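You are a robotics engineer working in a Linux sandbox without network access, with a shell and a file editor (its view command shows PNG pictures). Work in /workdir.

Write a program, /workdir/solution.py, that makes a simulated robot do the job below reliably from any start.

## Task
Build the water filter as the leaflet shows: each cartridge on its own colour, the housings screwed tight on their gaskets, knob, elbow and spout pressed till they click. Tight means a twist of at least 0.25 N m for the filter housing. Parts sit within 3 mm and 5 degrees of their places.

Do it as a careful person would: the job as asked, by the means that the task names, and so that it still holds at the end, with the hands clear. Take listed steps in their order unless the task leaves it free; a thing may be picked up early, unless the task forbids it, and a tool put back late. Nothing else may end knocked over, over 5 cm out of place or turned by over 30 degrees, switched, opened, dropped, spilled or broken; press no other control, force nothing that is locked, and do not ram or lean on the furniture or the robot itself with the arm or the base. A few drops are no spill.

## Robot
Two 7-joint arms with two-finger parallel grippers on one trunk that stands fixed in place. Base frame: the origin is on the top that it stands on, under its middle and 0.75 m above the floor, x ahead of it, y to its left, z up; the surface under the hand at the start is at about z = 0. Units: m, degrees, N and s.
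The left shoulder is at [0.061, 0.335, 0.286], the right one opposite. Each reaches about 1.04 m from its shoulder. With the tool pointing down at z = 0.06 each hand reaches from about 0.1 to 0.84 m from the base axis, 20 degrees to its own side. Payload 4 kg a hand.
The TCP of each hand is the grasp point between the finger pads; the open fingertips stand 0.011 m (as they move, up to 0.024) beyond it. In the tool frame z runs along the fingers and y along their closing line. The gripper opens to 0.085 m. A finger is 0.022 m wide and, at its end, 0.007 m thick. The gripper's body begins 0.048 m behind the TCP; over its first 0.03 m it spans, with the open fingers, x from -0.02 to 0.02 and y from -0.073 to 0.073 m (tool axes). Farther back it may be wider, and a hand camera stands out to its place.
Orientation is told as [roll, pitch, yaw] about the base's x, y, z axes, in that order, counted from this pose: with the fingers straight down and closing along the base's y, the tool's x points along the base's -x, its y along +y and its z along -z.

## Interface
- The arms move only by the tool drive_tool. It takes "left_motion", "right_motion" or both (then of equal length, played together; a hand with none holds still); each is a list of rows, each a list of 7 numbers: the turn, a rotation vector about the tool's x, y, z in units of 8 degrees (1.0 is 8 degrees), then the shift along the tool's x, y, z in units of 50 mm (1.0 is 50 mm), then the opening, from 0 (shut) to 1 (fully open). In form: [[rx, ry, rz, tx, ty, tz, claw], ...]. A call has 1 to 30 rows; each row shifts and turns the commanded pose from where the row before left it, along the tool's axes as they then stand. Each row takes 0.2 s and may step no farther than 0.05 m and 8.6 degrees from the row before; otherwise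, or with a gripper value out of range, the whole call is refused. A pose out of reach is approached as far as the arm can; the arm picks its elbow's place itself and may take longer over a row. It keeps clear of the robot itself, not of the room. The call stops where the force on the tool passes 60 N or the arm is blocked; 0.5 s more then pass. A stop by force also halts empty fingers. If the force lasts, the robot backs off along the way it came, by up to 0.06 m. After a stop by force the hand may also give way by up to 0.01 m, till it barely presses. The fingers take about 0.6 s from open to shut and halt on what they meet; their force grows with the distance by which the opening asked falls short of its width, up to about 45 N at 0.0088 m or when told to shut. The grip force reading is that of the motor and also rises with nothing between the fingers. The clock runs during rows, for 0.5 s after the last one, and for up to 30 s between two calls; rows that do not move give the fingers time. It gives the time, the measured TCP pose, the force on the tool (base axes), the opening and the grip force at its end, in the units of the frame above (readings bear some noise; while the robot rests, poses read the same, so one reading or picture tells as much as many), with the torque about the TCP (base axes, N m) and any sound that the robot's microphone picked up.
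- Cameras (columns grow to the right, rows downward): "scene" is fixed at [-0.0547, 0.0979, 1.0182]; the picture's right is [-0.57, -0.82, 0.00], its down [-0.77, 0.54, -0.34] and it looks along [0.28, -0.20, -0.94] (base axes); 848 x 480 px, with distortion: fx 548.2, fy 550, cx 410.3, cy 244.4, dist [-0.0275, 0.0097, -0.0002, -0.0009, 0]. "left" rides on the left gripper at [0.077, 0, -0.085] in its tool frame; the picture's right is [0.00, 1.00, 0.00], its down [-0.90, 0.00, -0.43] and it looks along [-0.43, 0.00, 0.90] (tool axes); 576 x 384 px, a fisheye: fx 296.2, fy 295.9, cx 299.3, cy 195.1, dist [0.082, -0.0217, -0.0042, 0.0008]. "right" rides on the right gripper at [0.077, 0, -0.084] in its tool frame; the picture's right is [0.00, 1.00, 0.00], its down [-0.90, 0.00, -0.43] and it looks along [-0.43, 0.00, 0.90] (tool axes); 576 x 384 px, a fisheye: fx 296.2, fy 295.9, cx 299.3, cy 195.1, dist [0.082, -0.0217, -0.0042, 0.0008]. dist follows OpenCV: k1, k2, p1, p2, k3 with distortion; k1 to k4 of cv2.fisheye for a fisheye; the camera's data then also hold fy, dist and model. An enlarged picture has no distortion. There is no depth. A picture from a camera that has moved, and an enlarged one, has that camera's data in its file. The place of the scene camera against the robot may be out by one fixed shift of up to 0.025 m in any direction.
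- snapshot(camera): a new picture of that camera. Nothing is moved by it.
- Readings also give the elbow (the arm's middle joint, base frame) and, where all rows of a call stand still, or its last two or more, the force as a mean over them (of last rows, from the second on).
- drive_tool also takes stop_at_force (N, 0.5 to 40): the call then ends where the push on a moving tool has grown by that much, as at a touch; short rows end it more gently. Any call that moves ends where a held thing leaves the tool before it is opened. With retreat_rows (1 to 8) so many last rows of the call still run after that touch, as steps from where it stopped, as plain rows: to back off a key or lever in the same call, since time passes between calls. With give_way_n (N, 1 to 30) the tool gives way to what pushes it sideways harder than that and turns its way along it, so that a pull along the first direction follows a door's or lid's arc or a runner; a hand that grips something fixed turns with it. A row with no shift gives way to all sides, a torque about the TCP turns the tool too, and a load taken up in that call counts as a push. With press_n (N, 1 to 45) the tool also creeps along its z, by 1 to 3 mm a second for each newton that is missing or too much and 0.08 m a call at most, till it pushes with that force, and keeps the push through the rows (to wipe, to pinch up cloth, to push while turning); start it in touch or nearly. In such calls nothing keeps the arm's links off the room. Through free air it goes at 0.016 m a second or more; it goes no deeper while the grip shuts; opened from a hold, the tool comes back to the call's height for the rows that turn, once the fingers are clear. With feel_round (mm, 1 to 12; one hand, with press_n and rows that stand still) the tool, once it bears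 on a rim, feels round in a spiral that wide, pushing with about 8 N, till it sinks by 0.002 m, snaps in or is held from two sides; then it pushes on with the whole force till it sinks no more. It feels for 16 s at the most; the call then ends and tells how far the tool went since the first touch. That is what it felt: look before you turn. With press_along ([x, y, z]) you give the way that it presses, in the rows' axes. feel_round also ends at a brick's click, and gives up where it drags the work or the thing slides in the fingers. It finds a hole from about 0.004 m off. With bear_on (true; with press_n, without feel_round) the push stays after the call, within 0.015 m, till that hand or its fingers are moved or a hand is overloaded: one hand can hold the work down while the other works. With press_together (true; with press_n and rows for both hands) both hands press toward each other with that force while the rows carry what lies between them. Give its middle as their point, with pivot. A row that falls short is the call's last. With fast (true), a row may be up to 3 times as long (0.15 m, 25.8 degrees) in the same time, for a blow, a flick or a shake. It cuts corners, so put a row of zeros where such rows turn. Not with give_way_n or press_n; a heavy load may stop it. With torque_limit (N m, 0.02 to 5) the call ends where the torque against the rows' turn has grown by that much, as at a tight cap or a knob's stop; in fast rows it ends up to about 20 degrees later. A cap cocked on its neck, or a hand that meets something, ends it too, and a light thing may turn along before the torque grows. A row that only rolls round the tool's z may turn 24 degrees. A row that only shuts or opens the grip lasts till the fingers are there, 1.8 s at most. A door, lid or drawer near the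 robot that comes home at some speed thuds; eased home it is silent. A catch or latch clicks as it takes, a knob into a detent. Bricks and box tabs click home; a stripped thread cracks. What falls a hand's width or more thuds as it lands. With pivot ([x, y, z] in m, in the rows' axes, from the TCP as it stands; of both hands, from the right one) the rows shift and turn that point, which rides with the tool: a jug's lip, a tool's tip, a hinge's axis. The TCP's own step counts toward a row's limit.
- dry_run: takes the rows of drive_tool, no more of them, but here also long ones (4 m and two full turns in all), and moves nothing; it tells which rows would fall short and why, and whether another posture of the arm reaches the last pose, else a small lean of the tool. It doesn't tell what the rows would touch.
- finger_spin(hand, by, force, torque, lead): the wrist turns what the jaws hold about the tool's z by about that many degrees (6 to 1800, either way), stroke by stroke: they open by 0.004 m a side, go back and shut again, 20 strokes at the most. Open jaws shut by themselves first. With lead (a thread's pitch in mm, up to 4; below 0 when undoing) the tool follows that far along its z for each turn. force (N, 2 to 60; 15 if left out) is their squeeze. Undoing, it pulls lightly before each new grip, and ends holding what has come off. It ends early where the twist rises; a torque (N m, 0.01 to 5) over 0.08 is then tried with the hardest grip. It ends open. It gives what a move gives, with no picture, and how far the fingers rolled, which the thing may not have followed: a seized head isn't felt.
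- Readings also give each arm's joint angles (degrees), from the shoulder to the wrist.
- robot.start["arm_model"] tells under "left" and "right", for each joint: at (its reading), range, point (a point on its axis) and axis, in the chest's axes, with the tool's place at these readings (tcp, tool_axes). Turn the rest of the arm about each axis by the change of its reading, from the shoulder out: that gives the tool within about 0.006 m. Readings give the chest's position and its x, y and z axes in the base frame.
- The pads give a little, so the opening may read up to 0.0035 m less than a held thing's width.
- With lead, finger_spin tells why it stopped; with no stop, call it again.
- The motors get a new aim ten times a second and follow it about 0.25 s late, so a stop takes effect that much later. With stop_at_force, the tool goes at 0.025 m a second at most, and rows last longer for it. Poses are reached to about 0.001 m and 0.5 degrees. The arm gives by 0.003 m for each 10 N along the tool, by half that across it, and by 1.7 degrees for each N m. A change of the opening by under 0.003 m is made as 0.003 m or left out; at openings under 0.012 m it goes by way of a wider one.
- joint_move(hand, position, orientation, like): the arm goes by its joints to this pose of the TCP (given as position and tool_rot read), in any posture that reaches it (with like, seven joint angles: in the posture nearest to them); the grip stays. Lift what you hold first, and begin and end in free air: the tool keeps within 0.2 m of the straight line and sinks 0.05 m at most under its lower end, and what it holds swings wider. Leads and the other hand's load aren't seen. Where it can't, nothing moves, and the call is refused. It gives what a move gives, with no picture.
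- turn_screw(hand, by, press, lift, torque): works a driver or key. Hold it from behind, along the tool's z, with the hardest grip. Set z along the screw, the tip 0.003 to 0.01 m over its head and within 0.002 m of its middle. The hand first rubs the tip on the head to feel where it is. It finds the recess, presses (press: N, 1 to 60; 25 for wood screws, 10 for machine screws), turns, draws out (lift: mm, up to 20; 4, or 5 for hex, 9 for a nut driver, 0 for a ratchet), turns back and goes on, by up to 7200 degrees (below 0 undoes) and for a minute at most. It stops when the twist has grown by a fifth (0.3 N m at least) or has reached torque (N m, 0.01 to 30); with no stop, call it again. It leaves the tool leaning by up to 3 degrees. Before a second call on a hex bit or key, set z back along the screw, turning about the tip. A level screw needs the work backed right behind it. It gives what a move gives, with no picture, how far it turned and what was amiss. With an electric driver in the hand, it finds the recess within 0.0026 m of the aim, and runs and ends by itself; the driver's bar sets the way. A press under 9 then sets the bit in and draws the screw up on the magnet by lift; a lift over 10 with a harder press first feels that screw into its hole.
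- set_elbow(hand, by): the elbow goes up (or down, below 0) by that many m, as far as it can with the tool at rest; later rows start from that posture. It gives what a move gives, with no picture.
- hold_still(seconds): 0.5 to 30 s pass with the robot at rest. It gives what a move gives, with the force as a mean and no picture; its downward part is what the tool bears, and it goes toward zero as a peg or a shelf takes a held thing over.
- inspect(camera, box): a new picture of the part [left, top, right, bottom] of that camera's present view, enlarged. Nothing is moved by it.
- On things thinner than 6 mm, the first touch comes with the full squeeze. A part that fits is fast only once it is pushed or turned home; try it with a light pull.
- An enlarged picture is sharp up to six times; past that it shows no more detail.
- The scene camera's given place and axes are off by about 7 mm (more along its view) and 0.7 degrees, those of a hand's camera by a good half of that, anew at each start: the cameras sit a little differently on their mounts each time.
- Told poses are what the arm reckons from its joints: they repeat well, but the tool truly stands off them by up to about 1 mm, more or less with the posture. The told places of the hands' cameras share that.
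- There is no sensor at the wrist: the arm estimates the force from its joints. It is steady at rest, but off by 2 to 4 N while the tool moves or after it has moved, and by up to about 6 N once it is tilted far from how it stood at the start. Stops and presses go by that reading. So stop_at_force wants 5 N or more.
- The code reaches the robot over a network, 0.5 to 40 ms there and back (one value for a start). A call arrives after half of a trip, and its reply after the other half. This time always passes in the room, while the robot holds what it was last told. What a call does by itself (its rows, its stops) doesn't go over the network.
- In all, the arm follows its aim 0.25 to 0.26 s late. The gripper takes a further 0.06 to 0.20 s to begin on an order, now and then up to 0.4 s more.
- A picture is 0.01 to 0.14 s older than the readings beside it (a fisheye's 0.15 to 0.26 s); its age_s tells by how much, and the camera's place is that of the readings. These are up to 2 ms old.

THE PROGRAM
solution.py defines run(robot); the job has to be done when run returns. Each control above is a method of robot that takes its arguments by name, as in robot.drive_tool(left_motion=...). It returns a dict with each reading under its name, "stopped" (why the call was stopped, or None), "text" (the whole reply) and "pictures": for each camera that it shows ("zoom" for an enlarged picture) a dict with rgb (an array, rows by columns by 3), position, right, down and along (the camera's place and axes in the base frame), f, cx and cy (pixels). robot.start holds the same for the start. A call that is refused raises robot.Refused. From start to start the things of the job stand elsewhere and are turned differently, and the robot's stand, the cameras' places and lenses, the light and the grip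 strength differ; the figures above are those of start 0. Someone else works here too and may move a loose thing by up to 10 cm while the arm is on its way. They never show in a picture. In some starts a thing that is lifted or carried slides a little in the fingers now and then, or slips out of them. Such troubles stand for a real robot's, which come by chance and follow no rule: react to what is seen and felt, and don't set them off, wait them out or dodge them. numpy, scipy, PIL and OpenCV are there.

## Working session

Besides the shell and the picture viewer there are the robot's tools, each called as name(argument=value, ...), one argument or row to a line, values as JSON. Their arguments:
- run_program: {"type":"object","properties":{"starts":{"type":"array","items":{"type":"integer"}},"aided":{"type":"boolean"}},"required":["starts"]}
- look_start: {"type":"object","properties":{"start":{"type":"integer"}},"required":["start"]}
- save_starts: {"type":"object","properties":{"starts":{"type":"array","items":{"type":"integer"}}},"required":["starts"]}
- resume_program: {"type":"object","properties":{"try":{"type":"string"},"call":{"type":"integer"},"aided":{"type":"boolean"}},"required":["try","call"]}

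Start 0 reads:
time_s: 0.0
left_position: [0.4491, 0.0994, 0.3056]
left_tool_rot: [0.0, 0.0, 0.0]
left_contact_force: [0.0, 0.0, 0.0]
left_ft_torque: [0.0, 0.0, 0.0]
left_gripper_width: 0.0851
left_finger_force: 0.1
left_joint angles: [13.8, 22.2, -25.0, 81.2, 9.4, 78.6, 141.0]
left_elbow: [0.214, 0.299, 0.6761]
right_position: [0.3577, -0.288, 0.3474]
right_tool_rot: [0.1, 0.1, 0.1]
right_contact_force: [0.0, 0.0, 0.0]
right_ft_torque: [0.0, 0.0, 0.0]
right_gripper_width: 0.0851
right_finger_force: 0.0
right_joint angles: [113.0, -32.1, 67.4, 101.9, 29.2, 91.4, 131.8]
right_elbow: [0.1539, -0.527, 0.646]
chest position: [-0.0001, -0.0, 0.2857]
chest axes: [[1.0, 0.0, 0.0], [0.0, 1.0, 0.0], [0.0, 0.0, 1.0]]
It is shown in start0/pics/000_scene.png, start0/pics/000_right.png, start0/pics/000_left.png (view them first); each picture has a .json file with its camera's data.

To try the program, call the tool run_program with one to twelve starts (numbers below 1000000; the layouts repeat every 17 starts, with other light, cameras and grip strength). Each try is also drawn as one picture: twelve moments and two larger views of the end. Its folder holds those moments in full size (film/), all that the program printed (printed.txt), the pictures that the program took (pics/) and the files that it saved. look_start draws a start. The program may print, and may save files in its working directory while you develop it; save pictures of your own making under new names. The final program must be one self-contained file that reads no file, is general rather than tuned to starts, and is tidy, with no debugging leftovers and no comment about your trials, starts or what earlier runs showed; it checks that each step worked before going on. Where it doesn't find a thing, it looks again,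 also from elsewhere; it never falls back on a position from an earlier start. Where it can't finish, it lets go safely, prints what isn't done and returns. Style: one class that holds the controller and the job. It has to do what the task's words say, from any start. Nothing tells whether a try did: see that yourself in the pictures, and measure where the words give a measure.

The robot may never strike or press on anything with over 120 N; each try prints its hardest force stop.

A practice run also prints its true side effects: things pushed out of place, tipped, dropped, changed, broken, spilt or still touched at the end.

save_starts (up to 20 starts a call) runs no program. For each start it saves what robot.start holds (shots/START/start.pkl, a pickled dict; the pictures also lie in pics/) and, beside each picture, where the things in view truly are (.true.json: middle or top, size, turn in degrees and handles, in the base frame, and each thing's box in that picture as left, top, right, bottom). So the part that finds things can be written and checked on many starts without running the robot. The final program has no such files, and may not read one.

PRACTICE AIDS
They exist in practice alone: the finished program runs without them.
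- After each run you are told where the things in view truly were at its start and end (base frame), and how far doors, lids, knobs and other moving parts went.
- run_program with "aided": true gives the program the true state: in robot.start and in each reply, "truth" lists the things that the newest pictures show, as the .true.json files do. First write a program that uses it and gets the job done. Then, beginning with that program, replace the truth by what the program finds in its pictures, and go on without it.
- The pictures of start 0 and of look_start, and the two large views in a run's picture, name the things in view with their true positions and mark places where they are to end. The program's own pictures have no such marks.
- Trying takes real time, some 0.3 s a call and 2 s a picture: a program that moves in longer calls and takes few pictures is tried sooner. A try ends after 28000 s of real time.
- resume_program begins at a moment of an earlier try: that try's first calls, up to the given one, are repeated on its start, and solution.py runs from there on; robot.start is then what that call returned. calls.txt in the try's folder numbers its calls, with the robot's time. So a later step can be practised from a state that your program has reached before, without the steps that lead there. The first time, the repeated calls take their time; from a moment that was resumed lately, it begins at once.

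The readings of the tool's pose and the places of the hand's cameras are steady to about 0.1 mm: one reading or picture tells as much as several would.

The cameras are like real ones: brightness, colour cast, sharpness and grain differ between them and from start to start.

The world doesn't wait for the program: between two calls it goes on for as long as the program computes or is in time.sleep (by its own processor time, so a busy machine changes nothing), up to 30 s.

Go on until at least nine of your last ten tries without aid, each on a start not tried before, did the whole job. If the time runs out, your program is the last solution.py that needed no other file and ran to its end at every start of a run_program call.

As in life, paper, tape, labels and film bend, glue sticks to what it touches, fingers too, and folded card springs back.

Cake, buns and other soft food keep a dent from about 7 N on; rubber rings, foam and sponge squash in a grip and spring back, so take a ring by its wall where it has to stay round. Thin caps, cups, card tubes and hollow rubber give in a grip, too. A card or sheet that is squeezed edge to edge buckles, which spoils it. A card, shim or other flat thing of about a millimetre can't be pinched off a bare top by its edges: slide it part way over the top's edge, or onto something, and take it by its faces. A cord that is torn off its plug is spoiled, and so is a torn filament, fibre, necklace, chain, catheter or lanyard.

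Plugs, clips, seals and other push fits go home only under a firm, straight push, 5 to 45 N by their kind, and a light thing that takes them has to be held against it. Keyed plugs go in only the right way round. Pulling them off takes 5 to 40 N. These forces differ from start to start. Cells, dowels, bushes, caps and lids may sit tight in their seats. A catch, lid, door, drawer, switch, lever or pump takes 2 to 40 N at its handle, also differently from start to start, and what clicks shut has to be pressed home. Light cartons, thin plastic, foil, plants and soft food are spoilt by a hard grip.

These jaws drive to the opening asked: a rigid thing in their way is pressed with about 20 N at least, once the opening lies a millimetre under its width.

```bash
cd /workdir; ls -laR . | head -50; cat start0/pics/*.json; nproc; free -g; python3 -c "import cv2, scipy, numpy; print(cv2.__version__, scipy.__version__, numpy.__version__)"
```

```text
.:
total 16
drwxr-xr-x  4 agent agent 4096 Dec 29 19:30 .
drwxr-xr-x 22 root  root  4096 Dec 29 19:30 ..
drwxr-xr-x  2 agent agent 4096 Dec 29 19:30 pics
drwxr-xr-x  3 agent agent 4096 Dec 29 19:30 start0

./pics:
total 8
drwxr-xr-x 2 agent agent 4096 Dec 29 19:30 .
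drwxr-xr-x 4 agent agent 4096 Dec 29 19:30 ..

./start0:
total 12
drwxr-xr-x 3 agent agent 4096 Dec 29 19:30 .
drwxr-xr-x 4 agent agent 4096 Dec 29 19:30 ..
drwxr-xr-x 2 agent agent 4096 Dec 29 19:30 pics

./start0/pics:
total 1232
drwxr-xr-x 2 agent agent   4096 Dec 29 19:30 .
drwxr-xr-x 3 agent agent   4096 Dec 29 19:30 ..
-rw-r--r-- 1 agent agent    269 Jan  1  1970 000_left.json
-rw-r--r-- 1 agent agent 286991 Jan  1  1970 000_left.png
-rw-r--r-- 1 agent agent    272 Jan  1  1970 000_right.json
-rw-r--r-- 1 agent agent 343331 Jan  1  1970 000_right.png
-rw-r--r-- 1 agent agent    277 Jan  1  1970 000_scene.json
-rw-r--r-- 1 agent agent 604352 Jan  1  1970 000_scene.png
{"position": [0.3724, 0.0992, 0.39], "right": [0.0004, 1.0, 0.0005], "down": [0.9028, -0.0006, 0.4299], "along": [0.4299, 0.0003, -0.9028], "f": 296.2, "cx": 299.3, "cy": 195.1, "fy": 295.9, "dist": [0.082, -0.0217, -0.0042, 0.0008], "model": "fisheye", "age_s": 0.175}{"position": [0.2814, -0.2893, 0.4306], "right": [-0.0018, 1.0, 0.0033], "down": [0.9035, 0.0002, 0.4287], "along": [0.4287, 0.0037, -0.9035], "f": 296.2, "cx": 299.3, "cy": 195.1, "fy": 295.9, "dist": [0.082, -0.0217, -0.0042, 0.0008], "model": "fisheye", "age_s": 0.227}{"position": [-0.0547, 0.0979, 1.0182], "right": [-0.5749, -0.8182, 0.0], "down": [-0.7685, 0.54, -0.3434], "along": [0.2809, -0.1974, -0.9392], "f": 548.2, "cx": 410.3, "cy": 244.4, "fy": 550.0, "dist": [-0.0275, 0.0097, -0.0002, -0.0009, 0], "model": "radial", "age_s": 0.03}2
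               total        used        free      shared  buff/cache   available
Mem:               3           0           3           0           0           3
Swap:              0           0           0
4.12.0 1.16.1 2.3.5
```

View /workdir/start0/pics/000_scene.png

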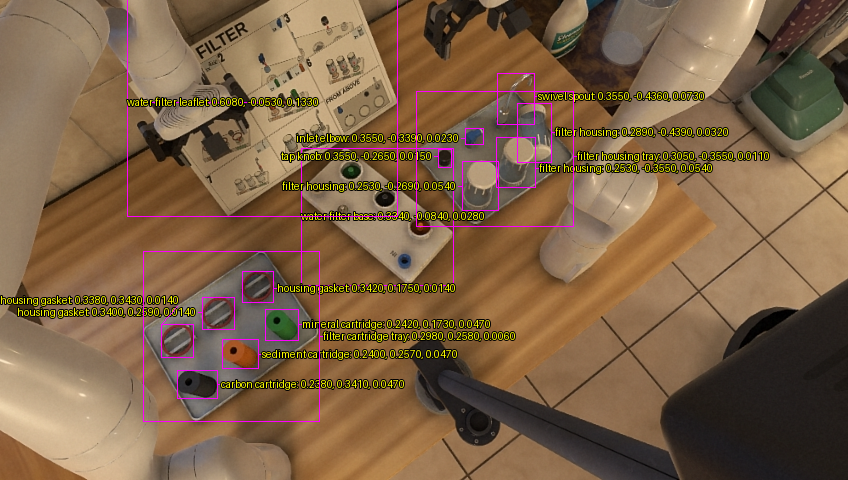

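View /workdir/start0/pics/000_right.png

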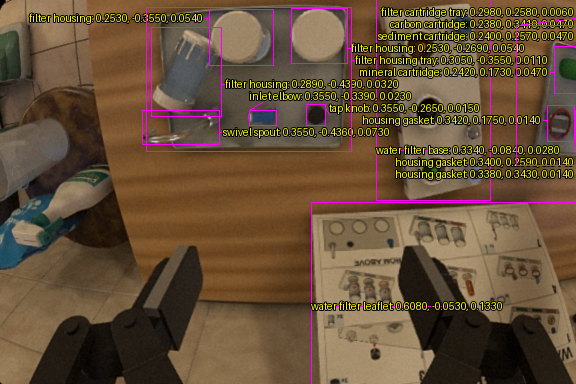

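View /workdir/start0/pics/000_left.png

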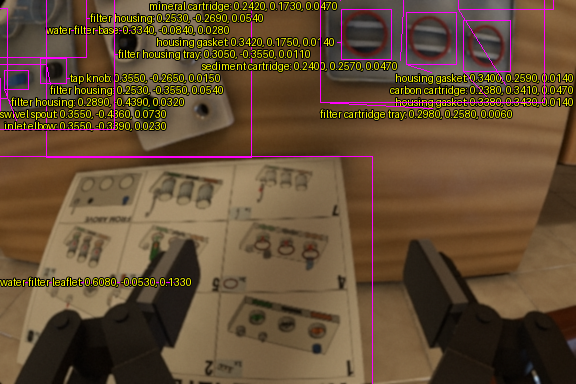

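save_starts(
  starts=[0,1,2,3,4,5,6,7,8,9,10,11,12,13,14,15,16],
)

```text
shots/0: start.pkl, pics/000_scene.true.json, pics/000_right.true.json, pics/000_left.true.json
shots/1: start.pkl, pics/000_scene.true.json, pics/000_right.true.json, pics/000_left.true.json
shots/2: start.pkl, pics/000_scene.true.json, pics/000_right.true.json, pics/000_left.true.json
shots/3: start.pkl, pics/000_scene.true.json, pics/000_right.true.json, pics/000_left.true.json
shots/4: start.pkl, pics/000_scene.true.json, pics/000_right.true.json, pics/000_left.true.json
shots/5: start.pkl, pics/000_scene.true.json, pics/000_right.true.json, pics/000_left.true.json
shots/6: start.pkl, pics/000_scene.true.json, pics/000_right.true.json, pics/000_left.true.json
shots/7: start.pkl, pics/000_scene.true.json, pics/000_right.true.json, pics/000_left.true.json
shots/8: start.pkl, pics/000_scene.true.json, pics/000_right.true.json, pics/000_left.true.json
shots/9: start.pkl, pics/000_scene.true.json, pics/000_right.true.json, pics/000_left.true.json
shots/10: start.pkl, pics/000_scene.true.json, pics/000_right.true.json, pics/000_left.true.json
shots/11: start.pkl, pics/000_scene.true.json, pics/000_right.true.json, pics/000_left.true.json
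shots/12: start.pkl, pics/000_scene.true.json, pics/000_right.true.json, pics/000_left.true.json
shots/13: start.pkl, pics/000_scene.true.json, pics/000_right.true.json, pics/000_left.true.json
shots/14: start.pkl, pics/000_scene.true.json, pics/000_right.true.json, pics/000_left.true.json
shots/15: start.pkl, pics/000_scene.true.json, pics/000_right.true.json, pics/000_left.true.json
shots/16: start.pkl, pics/000_scene.true.json, pics/000_right.true.json, pics/000_left.true.json
```

```bash
cd /workdir; ls -R shots/0; cat shots/0/pics/000_scene.true.json; echo; python3 -c "
import pickle
d=pickle.load(open('shots/0/start.pkl','rb'))
for k,v in d.items():
    if k=='pictures':
        for c,p in v.items(): print(c,{a:(b if a!='rgb' else b.shape) for a,b in p.items()})
    else: print(k,v)
"
```

```text
shots/0:
pics
start.pkl

shots/0/pics:
000_left.json
000_left.png
000_left.true.json
000_right.json
000_right.png
000_right.true.json
000_scene.json
000_scene.png
000_scene.true.json
{"time_s": 0.0, "things": [{"name": "water filter base", "centre": [0.334, -0.084, 0.028], "size": [0.28, 0.13, 0.056], "yaw": 14.0, "tilt": 0, "foot_top_z": [0.0, 0.056], "box": [301, 148, 453, 285]}, {"name": "housing gasket", "centre": [0.342, 0.175, 0.014], "size": [0.057, 0.057, 0.003], "yaw": 1.0, "tilt": 0, "foot_top_z": [0.012, 0.015], "box": [242, 271, 273, 302]}, {"name": "sediment cartridge", "centre": [0.24, 0.257, 0.047], "size": [0.035, 0.035, 0.085], "yaw": 1.0, "tilt": 0, "foot_top_z": [0.004, 0.089], "box": [222, 339, 258, 368]}, {"name": "housing gasket", "centre": [0.34, 0.259, 0.014], "size": [0.057, 0.057, 0.003], "yaw": 1.0, "tilt": 0, "foot_top_z": [0.012, 0.015], "box": [202, 297, 234, 329]}, {"name": "carbon cartridge", "centre": [0.238, 0.341, 0.047], "size": [0.035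, 0.035, 0.085], "yaw": 1.0, "tilt": 0, "foot_top_z": [0.004, 0.089], "box": [177, 370, 217, 398]}, {"name": "housing gasket", "centre": [0.338, 0.343, 0.014], "size": [0.057, 0.057, 0.003], "yaw": 1.0, "tilt": 0, "foot_top_z": [0.012, 0.015], "box": [161, 324, 193, 357]}, {"name": "mineral cartridge", "centre": [0.242, 0.173, 0.047], "size": [0.035, 0.035, 0.085], "yaw": 1.0, "tilt": 0, "foot_top_z": [0.004, 0.089], "box": [265, 309, 298, 340]}, {"name": "filter housing", "centre": [0.253, -0.269, 0.054], "size": [0.056, 0.056, 0.1], "yaw": 180.0, "tilt": 0, "foot_top_z": [0.004, 0.104], "box": [462, 161, 498, 210]}, {"name": "filter housing", "centre": [0.253, -0.355, 0.054], "size": [0.056, 0.056, 0.1], "yaw": 180.0, "tilt": 0, "foot_top_z": [0.004, 0.104], "box": [496, 137, 535, 187]}, {"name": "filter housing", "centre": [0.289, -0.439, 0.032], "size": [0.056, 0.056, 0.1], "yaw": -166.0, "tilt": 90, "foot_top_z": [0.004, 0.06], "box": [517, 103, 551, 162]}, {"name": "swivel spout", "centre": [0.355, -0.436, 0.073], "size": [0.019, 0.065, 0.141], "yaw": -180.0, "tilt": 3, "foot_top_z": [0.001, 0.145], "box": [497, 73, 534, 124]}, {"name": "inlet elbow", "centre": [0.355, -0.339, 0.023], "size": [0.018, 0.035, 0.038], "yaw": 180.0, "tilt": 0, "foot_top_z": [0.004, 0.042], "box": [465, 128, 483, 144]}, {"name": "tap knob", "centre": [0.355, -0.265, 0.015], "size": [0.026, 0.026, 0.022], "yaw": 180.0, "tilt": 0, "foot_top_z": [0.004, 0.026], "box": [438, 149, 451, 167]}, {"name": "water filter leaflet", "centre": [0.608, -0.053, 0.133], "size": [0.42, 0.193, 0.265], "yaw": -87.0, "tilt": 0, "foot_top_z": [0.0, 0.265], "box": [127, -11, 397, 216]}, {"name": "filter housing tray", "centre": [0.305, -0.355, 0.011], "size": [0.2, 0.26, 0.021], "yaw": 180.0, "tilt": 0, "foot_top_z":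 [0.0, 0.021], "box": [416, 91, 573, 226]}, {"name": "filter cartridge tray", "centre": [0.298, 0.258, 0.006], "size": [0.2, 0.26, 0.012], "yaw": 1.0, "tilt": 0, "foot_top_z": [0.0, 0.012], "box": [143, 251, 319, 421]}]}
stopped None
text time_s: 0.0
left_position: [0.4491, 0.0994, 0.3056]
left_tool_rot: [0.0, 0.0, 0.0]
left_contact_force: [0.0, 0.0, 0.0]
left_ft_torque: [0.0, 0.0, 0.0]
left_gripper_width: 0.0851
left_finger_force: 0.1
left_joint angles: [13.8, 22.2, -25.0, 81.2, 9.4, 78.6, 141.0]
left_elbow: [0.214, 0.299, 0.6761]
right_position: [0.3577, -0.288, 0.3474]
right_tool_rot: [0.1, 0.1, 0.1]
right_contact_force: [0.0, 0.0, 0.0]
right_ft_torque: [0.0, 0.0, 0.0]
right_gripper_width: 0.0851
right_finger_force: 0.0
right_joint angles: [113.0, -32.1, 67.4, 101.9, 29.2, 91.4, 131.8]
right_elbow: [0.1539, -0.527, 0.646]
chest position: [-0.0001, -0.0, 0.2857]
chest axes: [[1.0, 0.0, 0.0], [0.0, 1.0, 0.0], [0.0, 0.0, 1.0]]
time_s 0.0
left_position [0.4491, 0.0994, 0.3056]
left_tool_rot [0.0, 0.0, 0.0]
left_contact_force [0.0, 0.0, 0.0]
left_ft_torque [0.0, 0.0, 0.0]
left_gripper_width 0.0851
left_finger_force 0.1
left_joint angles [13.8, 22.2, -25.0, 81.2, 9.4, 78.6, 141.0]
left_elbow [0.214, 0.299, 0.6761]
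right_position [0.3577, -0.288, 0.3474]
right_tool_rot [0.1, 0.1, 0.1]
right_contact_force [0.0, 0.0, 0.0]
right_ft_torque [0.0, 0.0, 0.0]
right_gripper_width 0.0851
right_finger_force 0.0
right_joint angles [113.0, -32.1, 67.4, 101.9, 29.2, 91.4, 131.8]
right_elbow [0.1539, -0.527, 0.646]
chest position [-0.0001, -0.0, 0.2857]
chest axes [[1.0, 0.0, 0.0], [0.0, 1.0, 0.0], [0.0, 0.0, 1.0]]
scene {'position': array([-0.0547,  0.0979,  1.0182]), 'right': array([-0.5749, -0.8182,  0.    ]), 'down': array([-0.7685,  0.54  , -0.3434]), 'along': array([ 0.2809, -0.1974, -0.9392]), 'f': 548.2, 'cx': 410.3, 'cy': 244.4, 'fy': 550.0, 'dist': array([-0.0275,  0.0097, -0.0002, -0.0009,  0.    ]), 'model': 'radial', 'age_s': 0.03, 'rgb': (480, 848, 3)}
right {'position': array([ 0.2814, -0.2893,  0.4306]), 'right': array([-0.0018,  1.    ,  0.0033]), 'down': array([9.035e-01, 2.000e-04, 4.287e-01]), 'along': array([ 0.4287,  0.0037, -0.9035]), 'f': 296.2, 'cx': 299.3, 'cy': 195.1, 'fy': 295.9, 'dist': array([ 0.082 , -0.0217, -0.0042,  0.0008]), 'model': 'fisheye', 'age_s': 0.227, 'rgb': (384, 576, 3)}
left {'position': array([0.3724, 0.0992, 0.39  ]), 'right': array([4.e-04, 1.e+00, 5.e-04]), 'down': array([ 9.028e-01, -6.000e-04,  4.299e-01]), 'along': array([ 4.299e-01,  3.000e-04, -9.028e-01]), 'f': 296.2, 'cx': 299.3, 'cy': 195.1, 'fy': 295.9, 'dist': array([ 0.082 , -0.0217, -0.0042,  0.0008]), 'model': 'fisheye', 'age_s': 0.175, 'rgb': (384, 576, 3)}
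arm_model {'left': {'at': [13.78, 22.21, -24.99, 81.23, 9.37, 78.59, 141.01], 'range': [[-175.0, 175.0], [-126.0, 126.0], [-175.0, 175.0], [2.0, 145.0], [-175.0, 175.0], [-117.0, 117.0], [-175.0, 175.0]], 'point': [[0.06, 0.33, -0.1283], [0.0613, 0.3352, 0.0], [0.14, 0.3225, 0.1948], [0.2135, 0.2985, 0.3906], [0.3685, 0.1649, 0.3504], [0.4491, 0.0995, 0.3295], [0.449, 0.0993, 0.162]], 'axis': [[0.0, 0.0, -1.0], [0.2382, 0.9712, 0.0], [0.3672, -0.0901, 0.9258], [0.5957, 0.7872, -0.1597], [0.762, -0.6167, -0.1976], [0.6291, 0.7773, -0.0002], [0.0001, -0.0003, -1.0]], 'slides': [False, False, False, False, False, False, False], 'tcp': [0.4491, 0.0993, 0.02], 'tool_axes': [[-1.0, -0.0001, -0.0001], [-0.0001, 1.0, -0.0003], [0.0001, -0.0003, -1.0]]}, 'right': {'at': [112.99, -32.06, 67.36, 101.86, 29.2, 91.41, 131.78], 'range': [[-175.0, 175.0], [-126.0, 126.0], [-175.0, 175.0], [2.0, 145.0], [-175.0, 175.0], [-117.0, 117.0], [-175.0, 175.0]], 'point': [[0.06, -0.33, -0.1283], [0.0649, -0.3279, 0.0], [0.1144, -0.4282, 0.1783], [0.1538, -0.5274, 0.3598], [0.2881, -0.368, 0.3683], [0.3583, -0.2888, 0.371], [0.358, -0.2883, 0.2035]], 'axis': [[0.0, 0.0, 1.0], [-0.9206, -0.3905, 0.0], [-0.2073, 0.4886, -0.8475], [-0.6598, 0.5698, 0.4899], [-0.6643, -0.747, -0.0258], [-0.7473, 0.6645, 0.0025], [0.0011, -0.0025, 1.0]], 'slides': [False, False, False, False, False, False, False], 'tcp': [0.3578, -0.2879, 0.0615], 'tool_axes': [[-1.0, -0.0024, 0.0011], [-0.0024, 1.0, 0.0025], [-0.0011, 0.0025, -1.0]]}}
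```

```bash
cd /workdir; python3 -c "
import json,pickle
for s in range(17):
    t=json.load(open(f'shots/{s}/pics/000_scene.true.json'))
    d=pickle.load(open(f'shots/{s}/start.pkl','rb'))
    print('== ',s,d['left_position'],d['right_position'],d['scene']['position'],d['chest position'], d['arm_model']['left']['point'][0])
    for o in t['things']: print('   ',o['name'],o['centre'],o['size'],o['yaw'],o['tilt'],o['foot_top_z'], {k:v for k,v in o.items() if k not in ('name','centre','size','yaw','tilt','foot_top_z','box')} or '')
" > all.txt; head -120 all.txt
python3 -c "
import cv2,numpy as np
for k,r in enumerate([range(0,6),range(6,12),range(12,17)]):
    ims=[cv2.imread(f'shots/{s}/pics/000_scene.png') for s in r]
    while len(ims)<6: ims.append(ims[0]*0)
    cv2.imwrite(f'pics/m{k}.png',np.vstack([np.hstack(ims[i:i+2]) for i in (0,2,4)]))
"
```

```text
Traceback (most recent call last):
  File "<string>", line 6, in <module>
    print('== ',s,d['left_position'],d['right_position'],d['scene']['position'],d['chest position'], d['arm_model']['left']['point'][0])
                                                         ~^^^^^^^^^
KeyError: 'scene'
```

View /workdir/pics/m0.png

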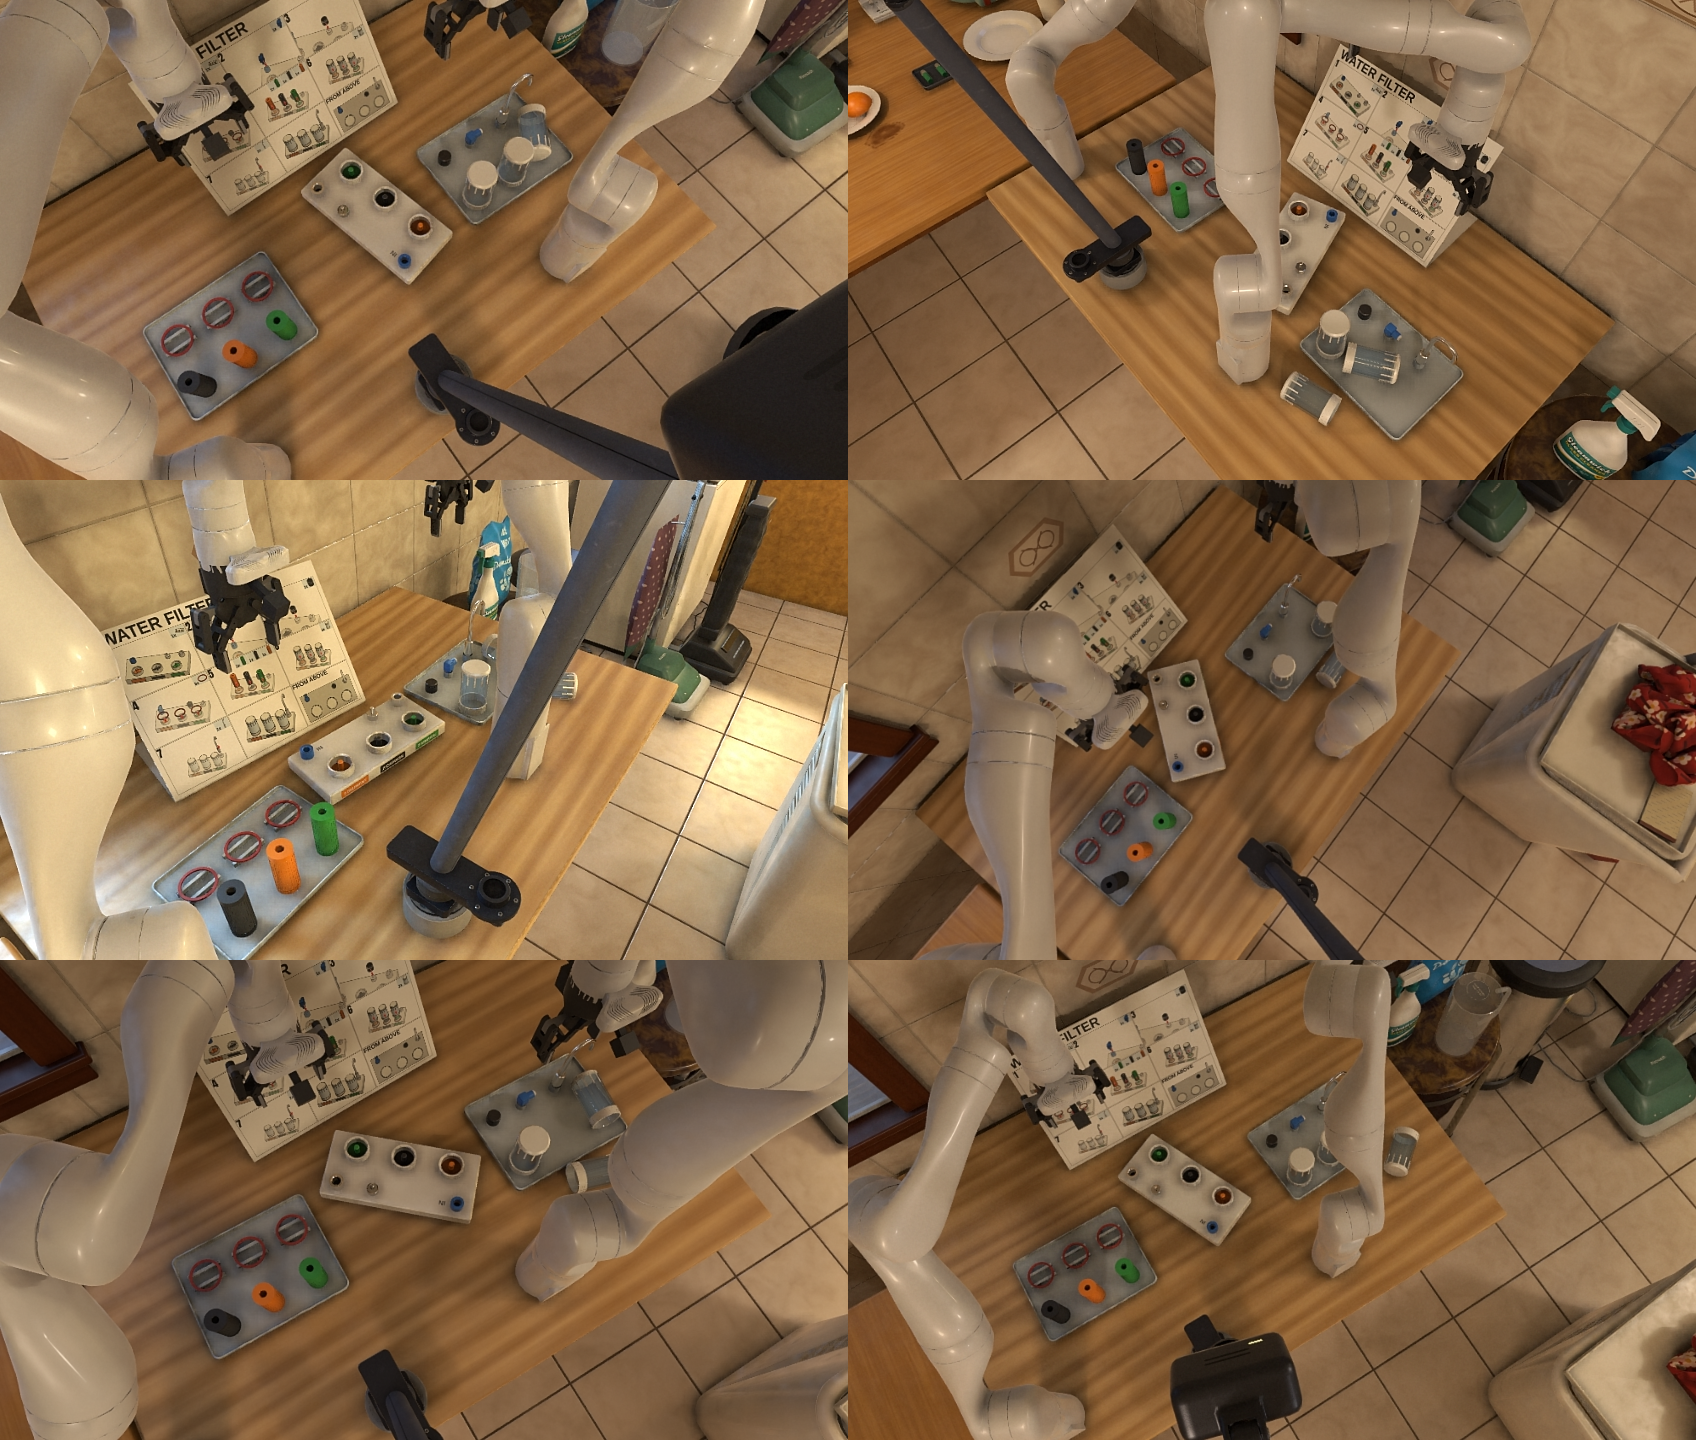

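```bash
cd /workdir; python3 -c "
import json,pickle
for s in range(17):
    th={}
    for c in ('scene','left','right'):
        t=json.load(open(f'shots/{s}/pics/000_{c}.true.json'))
        for o in t['things']: th[(o['name'],tuple(o['centre']))]=o
    d=pickle.load(open(f'shots/{s}/start.pkl','rb'))
    print('== ',s,d['left_position'],d['right_position'],d['left_tool_rot'],d['right_tool_rot'],d['pictures']['scene']['position'],d['chest position'], d['arm_model']['left']['point'][0])
    for k in sorted(th):
        o=th[k]
        if 'gasket' in o['name'] or 'cartridge' in o['name'] and 'tray' not in o['name']: continue
        print('   ',o['name'],o['centre'],o['yaw'],o['tilt'],o['foot_top_z'], {k:v for k,v in o.items() if k not in ('name','centre','size','yaw','tilt','foot_top_z','box')} or '')
" > all.txt; cat all.txt
"
```

```text
==  0 [0.4491, 0.0994, 0.3056] [0.3577, -0.288, 0.3474] [0.0, 0.0, 0.0] [0.1, 0.1, 0.1] [-0.0547  0.0979  1.0182] [-0.0001, -0.0, 0.2857] [0.06, 0.33, -0.1283]
    filter cartridge tray [0.298, 0.258, 0.006] 1.0 0 [0.0, 0.012] 
    filter housing [0.253, -0.355, 0.054] 180.0 0 [0.004, 0.104] 
    filter housing [0.253, -0.269, 0.054] 180.0 0 [0.004, 0.104] 
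    filter housing [0.289, -0.439, 0.032] -166.0 90 [0.004, 0.06] 
    filter housing tray [0.305, -0.355, 0.011] 180.0 0 [0.0, 0.021] 
    inlet elbow [0.355, -0.339, 0.023] 180.0 0 [0.004, 0.042] 
    swivel spout [0.355, -0.436, 0.073] -180.0 3 [0.001, 0.145] 
    tap knob [0.355, -0.265, 0.015] 180.0 0 [0.004, 0.026] 
    water filter base [0.334, -0.084, 0.028] 14.0 0 [0.0, 0.056] 
    water filter leaflet [0.608, -0.053, 0.133] -87.0 0 [0.0, 0.265] 
==  1 [0.5401, -0.0553, 0.3481] [0.3844, -0.4403, 0.3535] [0.0, -0.1, -0.2] [0.0, -0.1, -0.1] [-0.2821 -0.7527  1.1638] [-0.0, -0.0, 0.2859] [0.06, 0.33, -0.1283]
    filter housing [0.091, -0.476, 0.028] 105.0 90 [0.0, 0.056] 
    filter housing [0.203, -0.419, 0.054] 180.0 0 [0.004, 0.104] 
    filter housing [0.225, -0.504, 0.032] -120.0 90 [0.004, 0.06] 
    filter housing tray [0.255, -0.505, 0.011] 180.0 0 [0.0, 0.021] 
    inlet elbow [0.305, -0.489, 0.023] 180.0 0 [0.004, 0.042] 
    swivel spout [0.305, -0.586, 0.073] -180.0 3 [0.001, 0.145] 
    tap knob [0.305, -0.415, 0.015] 180.0 0 [0.004, 0.026] 
    water filter base [0.296, -0.208, 0.028] -160.0 0 [0.0, 0.056] 
    water filter leaflet [0.576, -0.212, 0.133] -88.0 0 [0.0, 0.265] 
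==  2 [0.3745, -0.0367, 0.2695] [0.4054, -0.6093, 0.2833] [0.0, 0.0, 0.0] [0.0, 0.0, -0.1] [-0.2169  0.3788  0.7186] [-0.0001, -0.0001, 0.2859] [0.06, 0.33, -0.1283]
    filter cartridge tray [0.255, 0.105, 0.006] 0.0 0 [0.0, 0.012] 
    filter housing [0.094, -0.554, 0.028] -148.0 90 [0.0, 0.056] 
    filter housing [0.203, -0.419, 0.054] 180.0 0 [0.004, 0.104] 
    filter housing [0.226, -0.595, 0.032] -142.0 90 [0.004, 0.06] 
    inlet elbow [0.305, -0.489, 0.023] 180.0 0 [0.004, 0.042] Traceback (most recent call last):
  File "<string>", line 13, in <module>
    print('   ',o['name'],o['centre'],o['yaw'],o['tilt'],o['foot_top_z'], {k:v for k,v in o.items() if k not in ('name','centre','size','yaw','tilt','foot_top_z','box')} or '')
                                      ~^^^^^^^
KeyError: 'yaw'
bash: unexpected EOF while looking for matching `"'
```

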